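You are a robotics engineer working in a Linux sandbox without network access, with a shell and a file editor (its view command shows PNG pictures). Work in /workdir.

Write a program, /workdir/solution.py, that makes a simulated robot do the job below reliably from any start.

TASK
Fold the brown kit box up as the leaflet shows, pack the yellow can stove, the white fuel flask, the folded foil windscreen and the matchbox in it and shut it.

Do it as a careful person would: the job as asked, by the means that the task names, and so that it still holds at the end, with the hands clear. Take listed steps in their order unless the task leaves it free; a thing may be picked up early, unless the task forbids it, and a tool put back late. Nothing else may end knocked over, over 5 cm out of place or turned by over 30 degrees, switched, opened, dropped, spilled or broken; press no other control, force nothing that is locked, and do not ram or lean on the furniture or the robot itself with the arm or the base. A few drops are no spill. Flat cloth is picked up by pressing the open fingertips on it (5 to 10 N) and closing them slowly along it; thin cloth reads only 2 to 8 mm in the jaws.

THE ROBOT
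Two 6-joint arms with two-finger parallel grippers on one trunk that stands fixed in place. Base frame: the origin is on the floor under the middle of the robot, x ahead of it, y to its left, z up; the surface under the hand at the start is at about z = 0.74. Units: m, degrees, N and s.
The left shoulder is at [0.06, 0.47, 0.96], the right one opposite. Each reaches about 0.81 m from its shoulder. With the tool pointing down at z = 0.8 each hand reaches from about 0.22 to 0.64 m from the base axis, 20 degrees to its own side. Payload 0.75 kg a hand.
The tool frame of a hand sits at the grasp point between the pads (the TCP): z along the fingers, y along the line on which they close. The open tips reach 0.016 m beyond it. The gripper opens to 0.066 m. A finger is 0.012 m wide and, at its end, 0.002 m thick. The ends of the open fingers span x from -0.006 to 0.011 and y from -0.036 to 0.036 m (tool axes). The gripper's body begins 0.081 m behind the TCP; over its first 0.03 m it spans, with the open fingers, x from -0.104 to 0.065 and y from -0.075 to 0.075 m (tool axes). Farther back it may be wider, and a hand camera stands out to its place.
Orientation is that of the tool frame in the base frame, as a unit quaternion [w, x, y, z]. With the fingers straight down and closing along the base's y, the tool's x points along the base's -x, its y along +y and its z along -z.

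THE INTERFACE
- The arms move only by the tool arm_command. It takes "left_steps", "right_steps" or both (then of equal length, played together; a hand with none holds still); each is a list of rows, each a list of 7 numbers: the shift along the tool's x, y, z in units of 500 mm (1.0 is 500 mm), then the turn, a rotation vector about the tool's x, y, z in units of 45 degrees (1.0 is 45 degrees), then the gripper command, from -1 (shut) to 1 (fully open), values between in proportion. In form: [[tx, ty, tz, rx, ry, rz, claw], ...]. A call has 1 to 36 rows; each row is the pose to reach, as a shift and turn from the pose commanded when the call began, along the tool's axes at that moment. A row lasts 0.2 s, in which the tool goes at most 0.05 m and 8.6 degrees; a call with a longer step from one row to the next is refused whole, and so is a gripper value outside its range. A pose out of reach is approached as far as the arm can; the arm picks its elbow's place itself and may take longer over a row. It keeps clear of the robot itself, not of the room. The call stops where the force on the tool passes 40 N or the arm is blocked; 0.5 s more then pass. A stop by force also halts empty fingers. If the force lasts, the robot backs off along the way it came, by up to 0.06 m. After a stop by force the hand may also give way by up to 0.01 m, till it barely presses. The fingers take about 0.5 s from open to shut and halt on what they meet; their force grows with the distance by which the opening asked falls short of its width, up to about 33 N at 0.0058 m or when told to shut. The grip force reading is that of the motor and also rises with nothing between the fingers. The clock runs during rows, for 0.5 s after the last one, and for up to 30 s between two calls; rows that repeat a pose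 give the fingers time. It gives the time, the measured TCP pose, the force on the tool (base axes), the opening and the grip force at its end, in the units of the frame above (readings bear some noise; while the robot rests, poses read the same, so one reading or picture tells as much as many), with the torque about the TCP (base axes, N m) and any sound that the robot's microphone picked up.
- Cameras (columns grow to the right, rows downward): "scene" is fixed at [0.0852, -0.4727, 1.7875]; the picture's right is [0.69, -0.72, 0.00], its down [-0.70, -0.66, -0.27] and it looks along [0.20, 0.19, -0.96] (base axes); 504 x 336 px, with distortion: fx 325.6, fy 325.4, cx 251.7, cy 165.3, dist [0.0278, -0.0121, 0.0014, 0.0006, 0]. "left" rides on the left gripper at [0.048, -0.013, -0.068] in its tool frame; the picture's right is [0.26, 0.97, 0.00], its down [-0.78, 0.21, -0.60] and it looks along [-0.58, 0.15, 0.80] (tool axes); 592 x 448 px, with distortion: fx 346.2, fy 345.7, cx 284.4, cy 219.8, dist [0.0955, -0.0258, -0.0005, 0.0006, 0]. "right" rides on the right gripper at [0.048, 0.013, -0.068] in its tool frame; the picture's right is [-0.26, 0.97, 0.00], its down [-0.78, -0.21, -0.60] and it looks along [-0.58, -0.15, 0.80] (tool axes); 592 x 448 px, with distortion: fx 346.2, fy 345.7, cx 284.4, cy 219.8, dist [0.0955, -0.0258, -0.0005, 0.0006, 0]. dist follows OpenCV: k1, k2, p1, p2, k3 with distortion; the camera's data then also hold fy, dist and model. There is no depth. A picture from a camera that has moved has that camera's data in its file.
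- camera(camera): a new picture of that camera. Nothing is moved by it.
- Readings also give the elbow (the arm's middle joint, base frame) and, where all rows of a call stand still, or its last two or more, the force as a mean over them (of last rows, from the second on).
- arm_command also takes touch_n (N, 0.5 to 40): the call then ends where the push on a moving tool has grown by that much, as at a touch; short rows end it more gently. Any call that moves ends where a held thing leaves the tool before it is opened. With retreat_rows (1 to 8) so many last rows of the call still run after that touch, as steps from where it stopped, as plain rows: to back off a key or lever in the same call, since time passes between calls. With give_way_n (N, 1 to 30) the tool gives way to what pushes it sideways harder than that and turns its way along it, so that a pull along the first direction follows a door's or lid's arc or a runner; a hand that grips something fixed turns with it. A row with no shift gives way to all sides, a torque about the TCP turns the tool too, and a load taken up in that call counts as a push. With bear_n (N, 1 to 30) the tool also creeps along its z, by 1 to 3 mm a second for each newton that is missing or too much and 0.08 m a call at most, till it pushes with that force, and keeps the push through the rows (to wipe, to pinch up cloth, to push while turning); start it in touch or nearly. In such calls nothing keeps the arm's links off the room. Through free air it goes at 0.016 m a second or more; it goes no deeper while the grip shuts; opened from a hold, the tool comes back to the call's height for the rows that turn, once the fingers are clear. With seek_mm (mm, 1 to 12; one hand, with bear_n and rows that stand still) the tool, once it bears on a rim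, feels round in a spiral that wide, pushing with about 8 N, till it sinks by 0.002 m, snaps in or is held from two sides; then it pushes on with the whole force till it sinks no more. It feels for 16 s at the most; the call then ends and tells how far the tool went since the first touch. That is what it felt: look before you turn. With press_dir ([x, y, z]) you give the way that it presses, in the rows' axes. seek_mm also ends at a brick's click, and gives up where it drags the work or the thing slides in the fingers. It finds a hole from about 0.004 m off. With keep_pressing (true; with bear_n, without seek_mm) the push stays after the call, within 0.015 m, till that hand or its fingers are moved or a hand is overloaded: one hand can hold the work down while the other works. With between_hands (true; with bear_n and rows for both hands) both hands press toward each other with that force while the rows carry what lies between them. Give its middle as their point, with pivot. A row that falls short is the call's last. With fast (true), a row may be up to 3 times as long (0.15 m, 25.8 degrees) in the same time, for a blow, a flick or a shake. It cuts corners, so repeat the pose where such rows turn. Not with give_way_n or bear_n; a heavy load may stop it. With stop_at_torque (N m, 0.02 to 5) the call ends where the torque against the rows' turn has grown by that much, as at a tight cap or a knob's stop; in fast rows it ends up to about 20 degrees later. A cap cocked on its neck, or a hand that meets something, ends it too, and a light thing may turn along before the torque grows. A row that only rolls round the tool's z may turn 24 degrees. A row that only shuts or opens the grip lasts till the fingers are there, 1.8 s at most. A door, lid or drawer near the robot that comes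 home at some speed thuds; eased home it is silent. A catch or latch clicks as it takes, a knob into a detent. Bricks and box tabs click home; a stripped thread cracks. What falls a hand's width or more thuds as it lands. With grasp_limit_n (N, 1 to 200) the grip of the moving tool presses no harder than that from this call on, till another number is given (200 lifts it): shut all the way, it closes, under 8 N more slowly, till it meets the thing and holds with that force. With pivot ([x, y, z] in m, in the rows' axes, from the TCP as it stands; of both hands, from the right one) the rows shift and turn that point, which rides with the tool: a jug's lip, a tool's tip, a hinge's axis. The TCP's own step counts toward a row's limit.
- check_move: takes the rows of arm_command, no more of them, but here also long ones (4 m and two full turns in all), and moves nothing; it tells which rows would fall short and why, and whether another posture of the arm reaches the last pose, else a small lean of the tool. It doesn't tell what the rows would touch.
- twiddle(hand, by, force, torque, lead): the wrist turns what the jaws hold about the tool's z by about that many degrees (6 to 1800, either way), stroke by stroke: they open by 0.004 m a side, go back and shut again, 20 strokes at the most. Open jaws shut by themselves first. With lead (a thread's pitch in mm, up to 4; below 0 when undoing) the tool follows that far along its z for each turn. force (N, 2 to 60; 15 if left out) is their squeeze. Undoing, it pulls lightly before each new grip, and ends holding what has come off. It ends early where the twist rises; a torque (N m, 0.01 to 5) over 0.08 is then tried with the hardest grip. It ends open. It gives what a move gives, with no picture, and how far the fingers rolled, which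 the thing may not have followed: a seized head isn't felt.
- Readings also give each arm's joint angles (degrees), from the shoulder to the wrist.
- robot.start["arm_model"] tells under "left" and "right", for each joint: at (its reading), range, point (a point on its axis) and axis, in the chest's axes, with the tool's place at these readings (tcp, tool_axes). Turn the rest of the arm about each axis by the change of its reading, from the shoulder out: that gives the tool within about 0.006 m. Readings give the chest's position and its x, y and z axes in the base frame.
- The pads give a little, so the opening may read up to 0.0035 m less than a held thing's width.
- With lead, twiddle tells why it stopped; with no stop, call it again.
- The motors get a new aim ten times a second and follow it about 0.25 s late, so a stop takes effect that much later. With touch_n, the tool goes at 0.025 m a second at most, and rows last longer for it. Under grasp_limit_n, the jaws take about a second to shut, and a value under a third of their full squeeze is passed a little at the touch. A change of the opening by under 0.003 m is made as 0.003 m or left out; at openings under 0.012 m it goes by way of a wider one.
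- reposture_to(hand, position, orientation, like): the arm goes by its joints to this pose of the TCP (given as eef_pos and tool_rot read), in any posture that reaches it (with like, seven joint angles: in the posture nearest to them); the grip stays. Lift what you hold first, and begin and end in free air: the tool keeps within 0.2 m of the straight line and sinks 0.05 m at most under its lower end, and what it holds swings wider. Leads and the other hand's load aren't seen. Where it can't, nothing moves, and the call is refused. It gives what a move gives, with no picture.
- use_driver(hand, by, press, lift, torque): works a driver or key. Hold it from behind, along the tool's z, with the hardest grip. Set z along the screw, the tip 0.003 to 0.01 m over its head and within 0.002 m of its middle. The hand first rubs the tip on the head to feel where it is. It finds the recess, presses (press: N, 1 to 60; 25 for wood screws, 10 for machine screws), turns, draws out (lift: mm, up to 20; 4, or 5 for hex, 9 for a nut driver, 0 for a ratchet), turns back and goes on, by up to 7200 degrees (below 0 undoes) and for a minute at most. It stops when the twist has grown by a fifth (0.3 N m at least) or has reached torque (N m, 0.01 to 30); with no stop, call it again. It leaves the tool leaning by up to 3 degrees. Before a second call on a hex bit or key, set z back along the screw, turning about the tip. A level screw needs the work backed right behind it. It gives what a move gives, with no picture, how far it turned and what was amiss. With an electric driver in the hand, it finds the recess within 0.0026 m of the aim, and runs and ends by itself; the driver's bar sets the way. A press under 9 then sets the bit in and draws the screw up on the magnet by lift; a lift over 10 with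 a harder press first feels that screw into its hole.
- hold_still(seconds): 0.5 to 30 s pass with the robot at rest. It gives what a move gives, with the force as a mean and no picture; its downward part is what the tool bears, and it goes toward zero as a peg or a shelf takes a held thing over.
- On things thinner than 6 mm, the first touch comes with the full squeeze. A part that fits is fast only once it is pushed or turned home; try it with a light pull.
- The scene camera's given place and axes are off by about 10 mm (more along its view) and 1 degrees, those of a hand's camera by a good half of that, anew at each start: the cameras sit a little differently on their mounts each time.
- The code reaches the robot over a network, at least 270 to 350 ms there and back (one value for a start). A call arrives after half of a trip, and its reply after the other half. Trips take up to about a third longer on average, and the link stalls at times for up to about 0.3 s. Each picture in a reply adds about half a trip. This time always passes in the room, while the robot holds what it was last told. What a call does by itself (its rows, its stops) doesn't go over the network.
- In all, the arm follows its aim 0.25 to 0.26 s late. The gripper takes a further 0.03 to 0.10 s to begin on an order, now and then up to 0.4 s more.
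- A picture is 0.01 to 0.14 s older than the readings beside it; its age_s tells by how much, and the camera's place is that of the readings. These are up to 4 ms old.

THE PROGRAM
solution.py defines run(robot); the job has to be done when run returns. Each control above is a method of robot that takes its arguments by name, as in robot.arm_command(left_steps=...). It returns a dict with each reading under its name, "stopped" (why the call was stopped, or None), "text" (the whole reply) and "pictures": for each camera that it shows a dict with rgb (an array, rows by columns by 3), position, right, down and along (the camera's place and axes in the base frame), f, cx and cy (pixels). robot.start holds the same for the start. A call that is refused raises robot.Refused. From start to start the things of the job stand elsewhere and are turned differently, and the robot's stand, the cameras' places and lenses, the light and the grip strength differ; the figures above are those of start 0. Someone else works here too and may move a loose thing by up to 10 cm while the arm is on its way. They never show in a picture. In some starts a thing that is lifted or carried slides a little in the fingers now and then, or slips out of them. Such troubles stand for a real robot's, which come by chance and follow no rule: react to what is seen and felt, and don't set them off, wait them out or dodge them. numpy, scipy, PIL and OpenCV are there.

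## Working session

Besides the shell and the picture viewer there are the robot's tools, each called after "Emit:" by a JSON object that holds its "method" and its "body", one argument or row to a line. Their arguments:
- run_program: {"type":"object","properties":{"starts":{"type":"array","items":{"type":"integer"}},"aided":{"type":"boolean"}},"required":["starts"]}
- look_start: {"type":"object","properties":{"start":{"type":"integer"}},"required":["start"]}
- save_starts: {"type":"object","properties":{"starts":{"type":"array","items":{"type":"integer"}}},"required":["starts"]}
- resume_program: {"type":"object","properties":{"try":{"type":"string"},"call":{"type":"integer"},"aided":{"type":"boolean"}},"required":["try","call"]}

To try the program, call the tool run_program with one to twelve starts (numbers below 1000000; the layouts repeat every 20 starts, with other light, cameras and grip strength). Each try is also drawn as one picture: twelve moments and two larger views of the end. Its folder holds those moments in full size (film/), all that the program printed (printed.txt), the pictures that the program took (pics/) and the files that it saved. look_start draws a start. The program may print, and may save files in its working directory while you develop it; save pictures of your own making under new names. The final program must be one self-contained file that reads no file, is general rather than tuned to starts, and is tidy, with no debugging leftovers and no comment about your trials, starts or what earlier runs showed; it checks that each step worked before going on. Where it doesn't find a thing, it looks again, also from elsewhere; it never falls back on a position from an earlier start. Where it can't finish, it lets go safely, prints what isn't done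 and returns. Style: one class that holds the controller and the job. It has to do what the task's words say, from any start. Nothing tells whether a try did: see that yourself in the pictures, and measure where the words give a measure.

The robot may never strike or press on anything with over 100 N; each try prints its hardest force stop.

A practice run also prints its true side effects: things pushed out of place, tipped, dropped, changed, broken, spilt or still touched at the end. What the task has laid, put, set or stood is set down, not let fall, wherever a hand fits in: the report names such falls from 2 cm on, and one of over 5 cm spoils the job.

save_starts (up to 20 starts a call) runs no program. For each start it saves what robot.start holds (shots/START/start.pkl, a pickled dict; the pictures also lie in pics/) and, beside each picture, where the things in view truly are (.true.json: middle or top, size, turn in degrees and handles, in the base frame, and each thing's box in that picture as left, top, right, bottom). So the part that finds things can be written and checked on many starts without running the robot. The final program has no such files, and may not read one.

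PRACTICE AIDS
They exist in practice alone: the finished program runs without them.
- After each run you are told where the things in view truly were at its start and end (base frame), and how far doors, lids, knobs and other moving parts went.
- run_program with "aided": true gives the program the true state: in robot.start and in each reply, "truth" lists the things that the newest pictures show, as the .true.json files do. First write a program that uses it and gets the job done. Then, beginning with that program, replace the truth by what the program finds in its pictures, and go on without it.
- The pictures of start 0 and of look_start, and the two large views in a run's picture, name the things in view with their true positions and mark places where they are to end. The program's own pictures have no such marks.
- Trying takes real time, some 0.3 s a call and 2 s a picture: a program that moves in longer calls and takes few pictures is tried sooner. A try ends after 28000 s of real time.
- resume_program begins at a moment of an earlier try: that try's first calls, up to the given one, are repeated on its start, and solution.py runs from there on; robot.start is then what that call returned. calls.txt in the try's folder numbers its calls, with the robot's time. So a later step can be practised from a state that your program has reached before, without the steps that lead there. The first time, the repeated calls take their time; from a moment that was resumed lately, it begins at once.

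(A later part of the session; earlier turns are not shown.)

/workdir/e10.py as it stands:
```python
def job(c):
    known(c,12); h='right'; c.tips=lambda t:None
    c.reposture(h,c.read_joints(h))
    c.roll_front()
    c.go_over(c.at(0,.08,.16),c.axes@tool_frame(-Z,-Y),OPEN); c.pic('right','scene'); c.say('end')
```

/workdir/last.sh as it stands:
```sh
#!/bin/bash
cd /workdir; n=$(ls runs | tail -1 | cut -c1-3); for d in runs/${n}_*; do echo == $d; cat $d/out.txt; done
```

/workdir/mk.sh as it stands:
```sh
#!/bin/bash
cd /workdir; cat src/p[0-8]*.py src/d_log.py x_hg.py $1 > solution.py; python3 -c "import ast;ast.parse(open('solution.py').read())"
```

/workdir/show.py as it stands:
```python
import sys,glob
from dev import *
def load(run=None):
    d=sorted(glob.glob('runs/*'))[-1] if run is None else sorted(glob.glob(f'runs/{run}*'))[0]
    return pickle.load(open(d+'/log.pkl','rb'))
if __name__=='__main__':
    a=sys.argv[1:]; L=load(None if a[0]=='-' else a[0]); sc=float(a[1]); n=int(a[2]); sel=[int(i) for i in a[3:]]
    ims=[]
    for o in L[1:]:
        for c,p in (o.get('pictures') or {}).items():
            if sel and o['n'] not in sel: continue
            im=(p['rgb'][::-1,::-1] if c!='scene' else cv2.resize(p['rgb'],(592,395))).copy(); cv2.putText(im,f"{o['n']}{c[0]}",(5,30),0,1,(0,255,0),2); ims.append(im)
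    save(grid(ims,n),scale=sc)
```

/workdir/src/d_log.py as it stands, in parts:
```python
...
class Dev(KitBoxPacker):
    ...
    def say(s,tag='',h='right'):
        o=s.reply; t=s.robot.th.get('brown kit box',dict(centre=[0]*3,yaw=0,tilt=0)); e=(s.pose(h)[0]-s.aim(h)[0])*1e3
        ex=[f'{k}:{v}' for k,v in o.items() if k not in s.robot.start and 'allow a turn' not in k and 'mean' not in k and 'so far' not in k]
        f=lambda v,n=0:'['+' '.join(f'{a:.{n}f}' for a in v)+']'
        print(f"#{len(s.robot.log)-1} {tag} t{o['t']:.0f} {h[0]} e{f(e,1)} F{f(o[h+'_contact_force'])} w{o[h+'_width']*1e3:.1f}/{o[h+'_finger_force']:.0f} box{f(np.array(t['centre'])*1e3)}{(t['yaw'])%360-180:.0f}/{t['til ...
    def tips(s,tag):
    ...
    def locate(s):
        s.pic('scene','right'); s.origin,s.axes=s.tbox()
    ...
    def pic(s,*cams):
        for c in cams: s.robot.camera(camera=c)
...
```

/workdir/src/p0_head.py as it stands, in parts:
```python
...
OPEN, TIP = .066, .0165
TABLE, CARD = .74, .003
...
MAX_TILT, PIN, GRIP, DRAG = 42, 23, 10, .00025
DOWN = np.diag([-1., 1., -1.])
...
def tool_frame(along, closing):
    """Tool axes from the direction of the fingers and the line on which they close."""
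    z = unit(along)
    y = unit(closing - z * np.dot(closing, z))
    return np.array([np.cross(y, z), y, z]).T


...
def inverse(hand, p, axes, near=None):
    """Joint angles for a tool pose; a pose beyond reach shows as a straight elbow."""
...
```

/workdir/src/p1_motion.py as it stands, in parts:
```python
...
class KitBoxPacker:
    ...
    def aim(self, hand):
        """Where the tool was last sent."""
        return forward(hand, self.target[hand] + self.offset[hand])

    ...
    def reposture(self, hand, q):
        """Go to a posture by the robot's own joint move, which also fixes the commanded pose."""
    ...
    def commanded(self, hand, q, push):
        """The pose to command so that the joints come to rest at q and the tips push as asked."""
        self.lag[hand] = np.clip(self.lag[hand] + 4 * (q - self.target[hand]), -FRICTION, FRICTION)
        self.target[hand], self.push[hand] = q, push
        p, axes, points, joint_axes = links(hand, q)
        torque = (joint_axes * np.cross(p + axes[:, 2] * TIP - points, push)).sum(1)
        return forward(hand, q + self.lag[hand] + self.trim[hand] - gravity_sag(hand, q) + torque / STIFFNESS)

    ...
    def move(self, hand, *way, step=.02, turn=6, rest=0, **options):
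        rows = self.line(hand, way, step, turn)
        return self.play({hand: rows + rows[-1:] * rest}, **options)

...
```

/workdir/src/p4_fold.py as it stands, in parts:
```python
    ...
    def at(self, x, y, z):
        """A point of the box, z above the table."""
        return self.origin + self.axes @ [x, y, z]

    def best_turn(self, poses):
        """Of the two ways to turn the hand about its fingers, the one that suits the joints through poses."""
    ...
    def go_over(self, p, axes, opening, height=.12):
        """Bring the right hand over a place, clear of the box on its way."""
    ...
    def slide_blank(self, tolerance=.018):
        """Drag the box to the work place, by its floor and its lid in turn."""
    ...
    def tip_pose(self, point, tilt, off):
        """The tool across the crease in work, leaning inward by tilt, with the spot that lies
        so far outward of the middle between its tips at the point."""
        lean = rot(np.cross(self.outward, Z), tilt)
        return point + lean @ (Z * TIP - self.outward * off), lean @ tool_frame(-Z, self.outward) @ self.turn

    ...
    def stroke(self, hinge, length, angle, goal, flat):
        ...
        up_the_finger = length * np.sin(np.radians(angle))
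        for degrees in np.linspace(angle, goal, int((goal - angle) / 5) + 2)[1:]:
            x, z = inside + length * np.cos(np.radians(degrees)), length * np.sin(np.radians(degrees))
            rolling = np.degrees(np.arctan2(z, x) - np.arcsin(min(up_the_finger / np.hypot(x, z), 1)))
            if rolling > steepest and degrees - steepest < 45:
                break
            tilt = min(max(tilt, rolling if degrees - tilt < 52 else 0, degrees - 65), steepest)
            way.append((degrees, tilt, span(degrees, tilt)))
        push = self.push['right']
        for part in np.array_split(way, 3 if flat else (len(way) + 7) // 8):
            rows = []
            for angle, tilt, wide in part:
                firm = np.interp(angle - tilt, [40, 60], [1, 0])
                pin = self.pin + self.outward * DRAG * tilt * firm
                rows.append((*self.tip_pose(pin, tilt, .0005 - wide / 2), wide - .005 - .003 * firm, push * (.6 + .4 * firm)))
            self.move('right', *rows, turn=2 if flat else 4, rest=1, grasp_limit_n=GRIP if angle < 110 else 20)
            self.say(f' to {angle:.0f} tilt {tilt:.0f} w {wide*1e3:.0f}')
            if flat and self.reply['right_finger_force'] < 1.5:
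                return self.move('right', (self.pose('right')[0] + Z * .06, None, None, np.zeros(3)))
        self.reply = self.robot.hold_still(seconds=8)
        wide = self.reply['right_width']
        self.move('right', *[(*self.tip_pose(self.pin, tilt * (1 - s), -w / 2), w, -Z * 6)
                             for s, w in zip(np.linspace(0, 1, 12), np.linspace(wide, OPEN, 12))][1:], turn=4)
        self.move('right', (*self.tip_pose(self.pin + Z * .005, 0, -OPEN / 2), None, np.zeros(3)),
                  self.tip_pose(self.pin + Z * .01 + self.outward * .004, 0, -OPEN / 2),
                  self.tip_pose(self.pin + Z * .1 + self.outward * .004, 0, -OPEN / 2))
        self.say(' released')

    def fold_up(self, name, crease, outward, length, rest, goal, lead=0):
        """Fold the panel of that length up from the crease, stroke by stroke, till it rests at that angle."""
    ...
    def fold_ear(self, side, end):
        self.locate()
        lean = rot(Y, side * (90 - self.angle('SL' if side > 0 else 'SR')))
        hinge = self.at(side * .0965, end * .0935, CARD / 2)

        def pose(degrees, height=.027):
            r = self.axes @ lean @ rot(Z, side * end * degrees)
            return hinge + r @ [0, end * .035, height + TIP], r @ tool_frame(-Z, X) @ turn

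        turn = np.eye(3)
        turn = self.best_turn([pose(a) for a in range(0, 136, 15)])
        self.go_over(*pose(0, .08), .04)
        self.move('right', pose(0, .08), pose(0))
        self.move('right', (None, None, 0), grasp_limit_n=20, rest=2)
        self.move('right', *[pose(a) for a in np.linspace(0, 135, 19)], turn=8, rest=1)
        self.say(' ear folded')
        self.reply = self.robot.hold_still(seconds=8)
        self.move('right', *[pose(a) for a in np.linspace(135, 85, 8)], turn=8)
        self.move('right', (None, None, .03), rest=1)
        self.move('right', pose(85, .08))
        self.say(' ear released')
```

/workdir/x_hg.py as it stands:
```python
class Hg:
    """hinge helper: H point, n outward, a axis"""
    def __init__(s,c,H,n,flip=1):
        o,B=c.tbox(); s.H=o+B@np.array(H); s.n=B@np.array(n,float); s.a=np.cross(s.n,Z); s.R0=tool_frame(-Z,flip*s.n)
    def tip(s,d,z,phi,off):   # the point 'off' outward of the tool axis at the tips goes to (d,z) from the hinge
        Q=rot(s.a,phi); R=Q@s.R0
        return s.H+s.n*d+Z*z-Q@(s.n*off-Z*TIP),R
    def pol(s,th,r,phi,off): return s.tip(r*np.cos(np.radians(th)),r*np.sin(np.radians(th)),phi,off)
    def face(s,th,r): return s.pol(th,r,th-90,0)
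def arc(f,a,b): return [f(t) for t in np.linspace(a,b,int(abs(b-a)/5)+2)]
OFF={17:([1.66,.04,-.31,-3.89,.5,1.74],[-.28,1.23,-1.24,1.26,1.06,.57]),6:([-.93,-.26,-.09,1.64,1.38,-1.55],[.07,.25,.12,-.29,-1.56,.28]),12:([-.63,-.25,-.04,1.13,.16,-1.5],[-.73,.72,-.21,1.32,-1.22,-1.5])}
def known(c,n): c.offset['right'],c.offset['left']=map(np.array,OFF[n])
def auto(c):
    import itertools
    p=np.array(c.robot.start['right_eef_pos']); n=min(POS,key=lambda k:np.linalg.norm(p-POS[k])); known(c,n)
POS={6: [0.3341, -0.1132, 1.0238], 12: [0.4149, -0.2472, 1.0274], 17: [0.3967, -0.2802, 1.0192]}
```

```bash
cd /workdir
python3 - <<'E'
s=open('src/p4_fold.py').read()
a=s.index("        push = self.push['right']\n"); b=s.index("        self.reply = self.robot.hold_still(seconds=8)\n        wide")
s=s[:a]+'''        push = -self.push['right'][2]
        for part in np.array_split(way, (len(way) + 3) // 4):
            rows = []
            for angle, tilt, wide in part:
                firm = np.interp(angle - tilt, [40, 60], [1, 0])
                pin = self.pin + self.outward * DRAG * tilt * firm + Z * .0025 * np.sin(np.radians(max(tilt, 0)))
                rows.append((*self.tip_pose(pin, tilt, .0005 - wide / 2), wide - .004 - .004 * firm, -Z * push * (.7 + .3 * firm)))
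            self.move('right', *rows, turn=2 if flat else 4, rest=1, grasp_limit_n=GRIP if angle < 110 else 20)
            self.say(f' to {angle:.0f} tilt {tilt:.0f} w {wide*1e3:.0f}')
            if flat and self.reply['right_finger_force'] < 1.5:
                return self.move('right', (self.pose('right')[0] + Z * .06, None, None, np.zeros(3)))
            push = np.clip(push + .6 * (PIN * (.7 + .3 * firm) - self.reply['right_contact_force'][2]), 8, 36)
'''+s[b:]
s=s.replace("np.linspace(0, 135, 19)","np.linspace(0, 143, 19)").replace("np.linspace(135, 85, 8)","np.linspace(143, 88, 8)").replace("pose(85, .08)","pose(88, .08)").replace("range(0, 136, 15)","range(0, 145, 16)")
open('src/p4_fold.py','w').write(s)
s=open('src/d_log.py').read()
s=s.replace("o['stopped'] or ''","(o['stopped'] or '')[:12]").replace(" box{f(np.array(t['centre'])*1e3)}{(t['yaw'])%360-180:.0f}/{t['tilt']}\""," b{f(np.array(t['centre'][:2])*1e3)}{(t['yaw'])%360-180:.0f}\"").replace(" t{o['t']:.0f} {h[0]} e{f(e,1)}"," e{f(e)}")
open('src/d_log.py','w').write(s)
E
cat > e7.py <<'E'
def job(c):
    auto(c); h='right'; c.tips=lambda t:None
    c.reposture(h,inverse(h,np.array([.36,-.40,.95]),DOWN)); c.locate()
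    c.slide_blank()
    c.fold_up('SL',(.0965,.02),X,.0525,85,160)
    c.fold_up('SR',(-.0965,.02),-X,.0525,85,160)
    c.slide_blank()
    for side,end in((1,1),(1,-1),(-1,-1),(-1,1)): c.fold_ear(side,end)
    c.fold_up('T+I',(0,.156),Y,.05,92,178)
    c.fold_up('F',(0,.0965),Y,.0595,48,102,lead=2)
    c.go_over(c.at(0,.08,.16),c.axes@tool_frame(-Z,-Y),OPEN); c.pic('right','scene'); c.say('end')
E
./mk.sh e7.py
```

```text
(no output)
```

Emit:
{"method": "run_program", "body": {
  "starts": [17],
  "aided": true
}}

```text
start 17: the program ran to its end; ended at 1025 s after 514 calls; force stops 1, the hardest at 40 N; side effects: none; picture: runs/042_start17/film.png
truly, at the start (base frame, m): brown kit box middle [0.409, -0.329, 0.741], turned -179.0 degrees; yellow can stove middle [0.402, -0.044, 0.772], turned 110.0 degrees; brown kit box inside top [0.409, -0.331, 0.743], turned -179.0 degrees; white fuel flask middle [0.473, 0.025, 0.761], turned 110.0 degrees; folded foil windscreen middle [0.553, 0.054, 0.758], turned 110.0 degrees; matchbox middle [0.373, 0.036, 0.757], turned -160.0 degrees; brown kit box front wall middle [0.407, -0.206, 0.741], turned to -0.0 degrees (shut 90.0, open 0.0); brown kit box wall top middle [0.406, -0.176, 0.741], turned to -0.0 degrees (shut 90.0, open 0.0); brown kit box right side middle [0.286, -0.331, 0.741], turned to 0.0 degrees (shut 90.0, open 0.0); brown kit box inner wall middle [0.405, -0.146, 0.741], turned to -0.0 degrees (shut 90.0, open 0.0); brown kit box right front ear middle [0.284, -0.209, 0.741], turned to -0.0 degrees (shut 90.0, open 0.0); brown kit box left side middle [0.532, -0.326, 0.741], turned to 0.0 degrees (shut 90.0, open 0.0); brown kit box left front ear middle [0.53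, -0.204, 0.741], turned to -0.0 degrees (shut 90.0, open 0.0); brown kit box back wall middle [0.412, -0.452, 0.741], turned to -0.0 degrees (shut 90.0, open 0.0); brown kit box right back ear middle [0.289, -0.454, 0.741], turned to 0.0 degrees (shut 90.0, open 0.0); brown kit box left back ear middle [0.535, -0.449, 0.741], turned to 0.0 degrees (shut 90.0, open 0.0)
truly, at the end (base frame, m): brown kit box middle [0.423, -0.401, 0.741], turned 179.0 degrees; yellow can stove middle [0.402, -0.044, 0.772], turned 110.0 degrees; brown kit box inside top [0.423, -0.403, 0.743], turned 179.0 degrees; white fuel flask middle [0.473, 0.025, 0.761], turned 110.0 degrees; folded foil windscreen middle [0.553, 0.054, 0.758], turned 110.0 degrees; matchbox middle [0.373, 0.036, 0.757], turned -160.0 degrees; brown kit box inner wall middle [0.424, -0.292, 0.811], turned to 76.0 degrees (shut 90.0, open 0.0); brown kit box wall top middle [0.425, -0.275, 0.79], turned to 0.7 degrees (shut 90.0, open 0.0); brown kit box front wall middle [0.424, -0.29, 0.764], turned to 58.4 degrees (shut 90.0, open 0.0); brown kit box right front ear middle [0.348, -0.303, 0.776], turned to 83.3 degrees (shut 90.0, open 0.0); brown kit box left front ear middle [0.501, -0.305, 0.776], turned to 82.6 degrees (shut 90.0, open 0.0); brown kit box right side middle [0.318, -0.399, 0.767], turned to 72.5 degrees (shut 90.0, open 0.0); brown kit box left side middle [0.527, -0.403, 0.767], turned to 72.4 degrees (shut 90.0, open 0.0); brown kit box right back ear middle [0.344, -0.497, 0.775], turned to 81.3 degrees (shut 90.0, open 0.0); brown kit box left back ear middle [0.498, -0.5, 0.776], turned to 81.2 degrees (shut 90.0, open 0.0); brown kit box back wall middle [0.42, -0.524, 0.742],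 turned to 0.0 degrees (shut 90.0, open 0.0)
truly, parts that move: brown kit box front wall turns from 90 (shut) to 0 (open) degrees: -0 at the start, -0.1 to 101.4 on the way, 58.4 at the end; brown kit box wall top turns from 90 (shut) to 0 (open) degrees: -0 at the start, -0 to 13.7 on the way, 0.7 at the end; brown kit box right side turns from 90 (shut) to 0 (open) degrees: 0 at the start, 0 to 148.5 on the way, 72.5 at the end; brown kit box inner wall turns from 90 (shut) to 0 (open) degrees: -0 at the start, -0.1 to 154.1 on the way, 76 at the end; brown kit box right front ear turns from 90 (shut) to 0 (open) degrees: -0 at the start, -28.9 to 135 on the way, 83.3 at the end; brown kit box left side turns from 90 (shut) to 0 (open) degrees: 0 at the start, 0 to 147.7 on the way, 72.4 at the end; brown kit box left front ear turns from 90 (shut) to 0 (open) degrees: -0 at the start, -27.2 to 139.4 on the way, 82.6 at the end; brown kit box back wall turns from 90 (shut) to 0 (open) degrees: -0 at the start, -0.6 to 0.4 on the way, 0 at the end
```

```bash
cd /workdir; ./last.sh | grep -v slid | cut -c1-120 | sed 's/ tilt / t/; s/ released/ rel/'
```

```text
== runs/042_start17
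#31  to 0 t-1 w 58 e[0 -0 -0] F[11 2 22] w57.7/8 b[411 -373]1 SL=2 
#32  to 10 t9 w 58 e[-2 -0 -1] F[12 2 20] w57.5/10 b[411 -373]1 SL=12 
#33  to 30 t27 w 58 e[-5 -1 -2] F[6 3 24] w56.1/9 b[411 -373]1 SL=31 
#34  to 45 t40 w 57 e[-8 -1 -4] F[-6 -5 30] w46.7/0 b[411 -373]1 SL=11 
#47  to 31 t16 w 63 e[-5 -2 -1] F[3 1 19] w61.6/9 b[399 -377]3 SL=30 
#48  to 46 t28 w 61 e[-7 -2 -2] F[-1 0 23] w59.8/10 b[399 -377]3 SL=44 
#49  to 60 t40 w 59 e[0 0 0] F[-2 -2 1] w51.1/0 b[395 -378]3 SL=22 stopped in r stopped in row 7 (right hand):the he
#52  rel e[2 1 1] F[1 -0 -5] w63.7/0 b[391 -378]4  
#63  to 41 t15 w 60 e[-4 -2 -1] F[5 2 13] w57.0/6 b[387 -379]4 SL=41 
#64  to 56 t27 w 58 e[-5 -2 -2] F[5 2 15] w51.5/4 b[385 -380]4 SL=53 
#65  to 71 t39 w 55 e[0 0 0] F[2 -0 15] w49.9/5 b[385 -380]4 SL=58  right hand out of reach, approached as far as th
#68  rel e[-11 -1 -23] F[-0 -1 -5] w64.4/0 b[376 -382]5 SL=32 
#90  to 51 t15 w 56 e[-4 -2 -2] F[6 -0 19] w54.1/8 b[411 -380]1 SL=52 
#91  to 71 t30 w 52 e[-5 -2 -2] F[-2 0 15] w46.2/6 b[411 -380]1 SL=72 
#92  to 90 t42 w 46 e[-1 -2 -2] F[10 -1 23] w37.7/0 b[411 -380]1 SL=91 
#93  to 110 t42 w 31 e[0 -2 -1] F[9 -2 17] w26.0/0 b[405 -380]1 SL=106 
#94  to 125 t42 w 18 e[1 -1 -1] F[8 -2 20] w12.2/0 b[405 -380]1 SL=121 
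#95  to 139 t42 w 11 e[2 -1 -1] F[9 -1 19] w7.4/0 b[405 -380]1 SL=129 
#98  rel e[0 3 -3] F[0 1 -4] w65.8/0 b[401 -379]1 SL=75 
#110  to 94 t29 w 61 e[-2 -3 -1] F[2 0 8] w57.3/0 b[395 -381]2 SL=93 
#111  to 113 t42 w 51 e[-1 -1 -1] F[5 -0 21] w44.9/0 b[395 -381]2 SL=114 
#112  to 132 t42 w 34 e[-0 -1 -1] F[2 -4 17] w28.1/0 b[395 -381]2 SL=135 
#113  to 146 t42 w 28 e[0 0 0] F[1 -1 1] w22.8/2 b[395 -381]2 eLF=-5 eLB=-5 stopped in r stopped in row 4 (right han
#114  to 160 t42 w 20 e[4 -1 4] F[8 -1 21] w18.4/8 b[393 -381]2 SL=141 eLF=-9 eLB=-10 
#117  rel e[3 2 -1] F[0 1 -6] w66.0/0 b[390 -381]3 SL=88 
#145  to 20 t20 w 53 e[2 -1 -5] F[-8 -1 24] w45.1/0 b[389 -381]3  
#174  to 20 t20 w 53 e[-1 -2 -8] F[-8 -1 18] w46.2/0 b[388 -380]3  
#197  to 0 t-4 w 54 e[-7 0 -3] F[-15 -2 24] w47.6/0 b[421 -380]-1  
#218  to 0 t0 w 58 e[1 -0 1] F[-7 -2 22] w56.8/9 b[428 -380]-2 SR=2 
#219  to 15 t13 w 58 e[4 -0 0] F[-7 -2 22] w56.1/10 b[428 -380]-2 SR=16 
#220  to 30 t27 w 57 e[7 -0 -0] F[-6 -3 23] w55.4/9 b[428 -380]-2 SR=30 
#221  to 45 t40 w 56 e[7 -0 -1] F[-6 -0 24] w49.9/8 b[428 -380]-2 SR=41 
#224  rel e[1 -0 -1] F[0 0 -6] w64.6/0 b[429 -381]-2 SR=20 
#235  to 39 t15 w 62 e[4 -0 -1] F[-3 -2 22] w61.2/9 b[432 -381]-2 SR=38 
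#236  to 58 t30 w 59 e[8 -1 -1] F[-6 -1 25] w56.8/8 b[432 -381]-2 SR=57 
#237  to 73 t42 w 56 e[7 -1 -1] F[-2 0 26] w51.3/8 b[432 -381]-2 SR=68 
#240  rel e[1 -1 -1] F[0 -1 -6] w65.5/0 b[438 -382]-2 SR=36 
#252  to 55 t14 w 56 e[8 1 -1] F[-3 -0 18] w48.5/2 b[439 -382]-2 SR=70 
#253  to 74 t28 w 51 e[9 1 -1] F[-6 1 25] w44.6/0 b[439 -382]-2 SR=86 
#254  to 94 t31 w 39 e[3 1 -1] F[-7 1 21] w34.0/0 b[439 -382]-2 SR=101 
#255  to 113 t42 w 30 e[3 1 -1] F[-5 0 22] w25.1/0 b[439 -382]-2 SR=119 
#256  to 127 t42 w 18 e[-1 0 -0] F[-11 -1 20] w13.1/4 b[439 -382]-2 SR=134 
#257  to 142 t42 w 13 e[-3 0 1] F[-11 -1 20] w11.0/8 b[439 -382]-2 SR=137 eRF=-2 eRB=-2 
#260  rel e[0 -0 -1] F[1 -0 -4] w65.5/0 b[443 -383]-2 SR=82 
#278  to 101 t36 w 58 e[4 1 -1] F[-6 -1 19] w54.5/0 b[422 -386]1 SR=105 
#279  to 121 t42 w 44 e[1 0 -1] F[-9 -1 16] w38.4/0 b[421 -386]1 SR=122 
#280  to 140 t42 w 30 e[-1 0 -0] F[-9 0 19] w25.5/3 b[421 -386]1 SR=139 eRF=-8 
#281  to 160 t42 w 20 e[-5 0 2] F[-13 -2 22] w19.3/10 b[422 -386]1 SR=145 eRF=-19 
#284  rel e[0 -1 -1] F[0 -1 -6] w65.5/0 b[426 -387]1 SR=88 eRF=-13 
#295  ear folded e[-2 -1 -3] F[-9 -1 2] w2.1/20 b[439 -404]9 SL=86 eLF=134 
#299  ear rel e[-1 -1 -6] F[0 1 -5] w30.1/0 b[438 -401]9 eLF=79 
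#306  ear folded e[-1 0 -3] F[-8 -1 2] w2.1/20 b[445 -394]4 eRB=-13 eLB=138 
#310  ear rel e[-1 -0 -6] F[1 -1 -6] w29.9/0 b[443 -391]4 eLB=82 
#317  ear folded e[-2 -1 -2] F[6 -1 -6] w2.1/20 b[431 -384]9  
#321  ear rel e[0 -0 -2] F[0 -0 -5] w29.9/0 b[434 -382]9  
#328  ear folded e[-2 -0 -2] F[6 3 -5] w2.1/20 b[423 -399]1 SR=86 eRF=135 eRB=82 
#332  ear rel e[-0 -1 -2] F[0 0 -5] w29.9/0 b[425 -399]1 eRF=79 
#352  to 0 t-0 w 56 e[-0 0 -1] F[7 7 22] w55.4/9 b[424 -406]1  
#353  to 15 t13 w 56 e[-0 -3 -1] F[7 5 24] w55.2/8 b[424 -406]1 T=6 I=9 
#354  to 30 t27 w 55 e[-0 -5 -1] F[2 2 27] w55.0/10 b[424 -406]1 T=12 I=17 
#355  to 45 t40 w 55 e[0 -8 -1] F[-4 -4 39] w54.3/9 b[424 -406]1 T=14 I=29 
#358  rel e[0 -2 -6] F[-0 -0 -5] w65.5/0 b[423 -407]1 I=14 
#370  to 34 t15 w 61 e[-3 -2 -1] F[5 4 20] w59.8/8 b[424 -412]1 T=6 I=26 
#371  to 48 t27 w 59 e[-3 -4 -1] F[-0 2 29] w58.2/8 b[424 -412]1 T=10 I=36 
#372  to 63 t38 w 57 e[-2 -4 -1] F[-4 -2 33] w54.3/7 b[424 -412]1 I=48 
#375  rel e[-0 -1 -5] F[1 -1 -4] w66.0/0 b[423 -417]1 I=27 
#397  to 48 t15 w 57 e[-4 -1 -1] F[3 3 19] w55.7/9 b[417 -399]0 T=4 I=43 
#398  to 67 t29 w 53 e[-3 -4 -1] F[-4 -2 33] w51.3/8 b[417 -399]0 T=7 I=59 
#399  to 87 t42 w 47 e[-2 -6 -3] F[-4 -2 26] w39.3/0 b[417 -399]0 T=11 I=82 
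#400  to 107 t42 w 34 e[-2 3 -1] F[1 5 13] w28.5/0 b[417 -399]0 T=9 I=97 
#401  to 126 t42 w 17 e[-3 5 -1] F[-1 6 17] w12.6/0 b[417 -400]0 I=114 
#402  to 141 t42 w 12 e[-3 6 -1] F[1 6 16] w8.3/2 b[417 -400]0 T=7 I=125 
#405  rel e[-1 -1 -5] F[1 -0 -5] w66.0/0 b[418 -406]-1 I=74 
#415  to 96 t31 w 58 e[-2 -3 -1] F[-2 -1 21] w54.3/0 b[418 -413]-1 T=3 I=93 
#416  to 116 t42 w 46 e[-1 -2 -2] F[-0 -2 18] w40.9/0 b[418 -412]-1 T=6 I=112 
#417  to 135 t42 w 31 e[-1 -0 -1] F[-2 2 16] w26.9/0 b[418 -412]-1 I=129 
#418  to 150 t42 w 24 e[-1 2 -1] F[-1 3 15] w20.0/0 b[418 -412]-1 I=142 
#419  to 165 t42 w 16 e[0 0 0] F[-1 -1 2] w12.0/3 b[418 -412]-1 T=7 I=154 stopped in r stopped in row 4 (right hand)
#422  rel e[2 -1 1] F[1 -0 -5] w65.8/0 b[420 -417]-1 I=92 
#445  to 16 t13 w 64 e[-3 -1 -0] F[2 4 21] w62.8/9 b[422 -397]-1 F=13 T=2 I=94 
#446  to 31 t27 w 63 e[-3 -4 -1] F[-4 2 30] w61.9/8 b[422 -397]-1 F=26 I=99 
#447  to 45 t40 w 63 e[0 0 0] F[-2 -0 6] w60.5/8 b[422 -397]-1 F=37 T=4 I=102 stopped in r stopped in row 7 (right h
#450  rel e[4 -0 2] F[0 -1 -5] w63.9/0 b[423 -404]-1 F=11 T=2 I=92 
#462  to 28 t14 w 63 e[-3 -2 -1] F[2 3 18] w62.1/9 b[423 -408]-1 F=25 
#463  to 42 t27 w 63 e[-3 -5 -1] F[-5 -2 33] w60.5/9 b[423 -408]-1 F=38 SR=85 
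#464  to 57 t41 w 62 e[-2 -5 -1] F[-4 -3 27] w56.1/10 b[423 -408]-1 F=50 SR=84 SL=83 eRF=82 eLF=82 
#467  rel e[0 -1 -4] F[0 -1 -5] w65.8/0 b[423 -411]-1 F=26 eRF=80 eLF=79 
#478  to 43 t13 w 58 e[-3 -5 -1] F[4 -0 16] w52.2/1 b[423 -415]-1 F=54 SR=82 SL=82 eRF=82 eLF=81 
#479  to 58 t26 w 57 e[-2 -8 -3] F[-4 -3 32] w48.5/0 b[423 -415]-1 F=69 eRF=85 eLF=85 
#480  to 72 t40 w 56 e[-2 -11 -3] F[-4 -6 30] w48.1/0 b[423 -415]-1 F=82 eRF=88 eLF=88 
#483  rel e[-0 -0 -4] F[0 0 -5] w65.8/0 b[423 -415]-1 F=46 eRF=80 eLF=79 
#503  to 65 t3 w 51 e[-3 -2 0] F[3 2 14] w48.1/2 b[422 -400]-1 F=65 eLF=84 
#504  to 84 t19 w 48 e[-3 -1 -1] F[1 2 11] w44.9/0 b[422 -400]-1 F=82 eLF=88 
#505  to 102 t37 w 44 e[-2 -0 -1] F[-1 2 25] w39.3/1 b[422 -400]-1 F=100 T=6 I=76 SR=76 SL=74 eLF=139 
#508  rel e[0 -1 -4] F[0 -1 -5] w66.0/0 b[423 -401]-1 F=58 SR=72 SL=72 eLF=83 
#514 end e[-3 -0 -4] F[8 4 -3] w66.0/0 b[423 -401]-1 eRF=83 
```

```bash
cd /workdir
cat > src/p5_front.py <<'E'

    def roll_front(self):
        """Take the inner wall by its two edges, carry it over the ears and down, and squeeze it home."""
        def ray(degrees):
            return self.outward * np.cos(np.radians(degrees)) + Z * np.sin(np.radians(degrees))

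        def pose(angle, back=0):
            """The hand that holds the inner wall at that angle, and the width between its fingers."""
            stand = np.interp(angle, [inner, 180, 200, 220, 235], [wall, 64, 76, 85, 90])
            tilt = np.interp(angle, [145, 180, 205, 225, 240], [-35, 0, 22, 10, 0])
            corner = hinge + .053 * ray(stand)
            top = corner + .0065 * ray(stand + np.interp(angle, [170, 270], [0, 80]))
            edge = top + .05 * ray(angle)
            wide = max((corner - edge) @ ray(tilt), (top - edge) @ ray(tilt)) + CARD / 2
            middle = edge + ray(tilt) * wide / 2 + ray(tilt - 90) * (.009 - back)
            middle[2] = max(middle[2], TABLE + .008)
            return (*self.tip_pose(middle, tilt, 0), wide - .01)

        self.locate()
        self.outward, hinge = self.axes[:, 1], self.at(0, .0965, CARD / 2)
        wall, inner = self.angle('F'), self.angle('F+T+I')
        way = np.linspace(inner, 268, 28)
        self.turn = np.eye(3)
        self.turn = self.best_turn([pose(angle)[:2] for angle in way])
        self.go_over(*pose(inner, .04)[:2], OPEN, height=.15)
        self.move('right', pose(inner, .04)[:2], pose(inner)[:2], rest=1)
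        self.pic('right')
        self.move('right', pose(inner), grasp_limit_n=8, rest=4)
        self.say(' gripped')
        for part in np.array_split(way, 7):
            self.move('right', *[pose(angle) for angle in part], step=.006, turn=3, rest=1)
            self.say(f' to {part[-1].round()}')
            self.pic('right')
        self.move('right', (None, None, 0), grasp_limit_n=200, rest=4)
        self.say(' squeezed')
        self.pic('right')
        self.move('right', (None, None, .04), rest=2)
        self.say(' opened')
        self.move('right', (self.aim('right')[0] + Z * .1,))
E
sed -i 's/known(c,12)/known(c,17)/' e10.py; ./mk.sh e10.py; sed -n 483,485p runs/042_start17/calls.txt
```

```text
483 967.3 s arm_command
484 967.7 s camera
485 968.1 s camera
```

Emit:
{"method": "resume_program", "body": {
  "try": "042_start17",
  "call": 483,
  "aided": true
}}

```text
start 17: the program ran to its end; ended at 1015 s after 31 calls; force stops 1, the hardest at 40 N; side effects: none; picture: runs/043_start17/film.png
truly, at the start (base frame, m): brown kit box middle [0.409, -0.329, 0.741], turned -179.0 degrees; yellow can stove middle [0.402, -0.044, 0.772], turned 110.0 degrees; brown kit box inside top [0.409, -0.331, 0.743], turned -179.0 degrees; white fuel flask middle [0.473, 0.025, 0.761], turned 110.0 degrees; folded foil windscreen middle [0.553, 0.054, 0.758], turned 110.0 degrees; matchbox middle [0.373, 0.036, 0.757], turned -160.0 degrees; brown kit box front wall middle [0.407, -0.206, 0.741], turned to -0.0 degrees (shut 90.0, open 0.0); brown kit box wall top middle [0.406, -0.176, 0.741], turned to -0.0 degrees (shut 90.0, open 0.0); brown kit box right side middle [0.286, -0.331, 0.741], turned to 0.0 degrees (shut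 90.0, open 0.0); brown kit box inner wall middle [0.405, -0.146, 0.741], turned to -0.0 degrees (shut 90.0, open 0.0); brown kit box right front ear middle [0.284, -0.209, 0.741], turned to -0.0 degrees (shut 90.0, open 0.0); brown kit box left side middle [0.532, -0.326, 0.741], turned to 0.0 degrees (shut 90.0, open 0.0); brown kit box left front ear middle [0.53, -0.204, 0.741], turned to -0.0 degrees (shut 90.0, open 0.0); brown kit box back wall middle [0.412, -0.452, 0.741], turned to -0.0 degrees (shut 90.0, open 0.0); brown kit box right back ear middle [0.289, -0.454, 0.741], turned to 0.0 degrees (shut 90.0, open 0.0); brown kit box left back ear middle [0.535, -0.449, 0.741], turned to 0.0 degrees (shut 90.0, open 0.0)
truly, at the end (base frame, m): brown kit box middle [0.427, -0.459, 0.742], turned 178.0 degrees; yellow can stove middle [0.402, -0.044, 0.772], turned 110.0 degrees; white fuel flask middle [0.473, 0.025, 0.761], turned 110.0 degrees; folded foil windscreen middle [0.553, 0.054, 0.758], turned 110.0 degrees; matchbox middle [0.373, 0.036, 0.757], turned -160.0 degrees; brown kit box inner wall middle [0.431, -0.328, 0.799], turned to 86.4 degrees (shut 90.0, open 0.0); brown kit box wall top middle [0.431, -0.317, 0.775], turned to -0.0 degrees (shut 90.0, open 0.0); brown kit box front wall middle [0.43, -0.341, 0.757], turned to 36.0 degrees (shut 90.0, open 0.0); brown kit box right front ear middle [0.358, -0.359, 0.772], turned to 79.4 degrees (shut 90.0, open 0.0); brown kit box right side middle [0.327, -0.456, 0.768], turned to 81.9 degrees (shut 90.0, open 0.0); brown kit box left side middle [0.527, -0.462, 0.768], turned to 81.7 degrees (shut 90.0, open 0.0); brown kit box left back ear middle [0.496, -0.559, 0.772], turned to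 81.3 degrees (shut 90.0, open 0.0); brown kit box back wall middle [0.424, -0.582, 0.742], turned to 0.0 degrees (shut 90.0, open 0.0); box leaflet middle [0.719, -0.344, 0.873], turned -87.0 degrees; kit goods board middle [0.468, 0.023, 0.75], turned 110.0 degrees; brown kit box lid middle [0.421, -0.7, 0.742], turned to -0.0 degrees (shut 90.0, open 0.0)
truly, parts that move: brown kit box front wall turns from 90 (shut) to 0 (open) degrees: -0 at the start, -0.1 to 81.6 on the way, 36 at the end; brown kit box wall top turns from 90 (shut) to 0 (open) degrees: -0 at the start, -0 to 13.7 on the way, -0 at the end; brown kit box right side turns from 90 (shut) to 0 (open) degrees: 0 at the start, 0 to 148.5 on the way, 81.9 at the end; brown kit box inner wall turns from 90 (shut) to 0 (open) degrees: -0 at the start, -0.1 to 154.1 on the way, 86.4 at the end; brown kit box right front ear turns from 90 (shut) to 0 (open) degrees: -0 at the start, -28.9 to 135 on the way, 79.4 at the end; brown kit box left side turns from 90 (shut) to 0 (open) degrees: 0 at the start, 0 to 147.7 on the way, 81.7 at the end; brown kit box left front ear turns from 90 (shut) to 0 (open) degrees: -0 at the start, -27.2 to 134.2 on the way, 79.2 at the end; brown kit box back wall turns from 90 (shut) to 0 (open) degrees: -0 at the start, -0.6 to 0.4 on the way, 0 at the end
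```

```bash
cd /workdir; ./last.sh | cut -c1-200
```

```text
== runs/043_start17
#8  gripped e[-2 -3 -5] F[0 1 2] w50.1/6 b[423 -415]-1 F=45 I=93 SR=82 SL=81 eRB=81 eLB=81 
#9  to 153.0 e[-2 -1 -5] F[8 6 -5] w49.9/6 b[424 -420]-1 I=100 
#11  to 172.0 e[-2 -1 -5] F[6 5 -4] w49.2/9 b[424 -421]-1 F=55 I=109 
#13  to 191.0 e[0 0 0] F[-2 1 0] w41.9/0 b[425 -439]0 F=50 T=2 I=93 stopped in r stopped in row 9 (right hand):the held thing left the tool; the commanded pose is now the measured one
#15  to 211.0 e[5 2 5] F[-7 -2 3] w41.9/0 b[427 -448]-1 F=38 
#17  to 230.0 e[6 1 5] F[-7 -2 3] w33.1/0 b[427 -465]-1 F=35 eRF=79 eLF=79 
#19  to 249.0 e[6 1 8] F[-8 -4 7] w29.2/6 b[427 -464]-1 F=28 
#21  to 268.0 e[8 -3 7] F[-7 -4 8] w29.0/10 b[428 -460]-2 F=26 
#23  squeezed e[8 -2 9] F[-4 -3 13] w26.0/33 b[428 -460]-2 T=6 
#25  opened e[9 0 7] F[0 -2 6] w40.0/0 b[428 -460]-2 F=28 
#31 end e[0 0 0] F[1 1 3] w66.0/0 b[427 -459]-2 F=36 I=86 
```

```bash
cd /workdir; python3 show.py - 1.0 2 7 10 12 14
```

```text
(no output)
```

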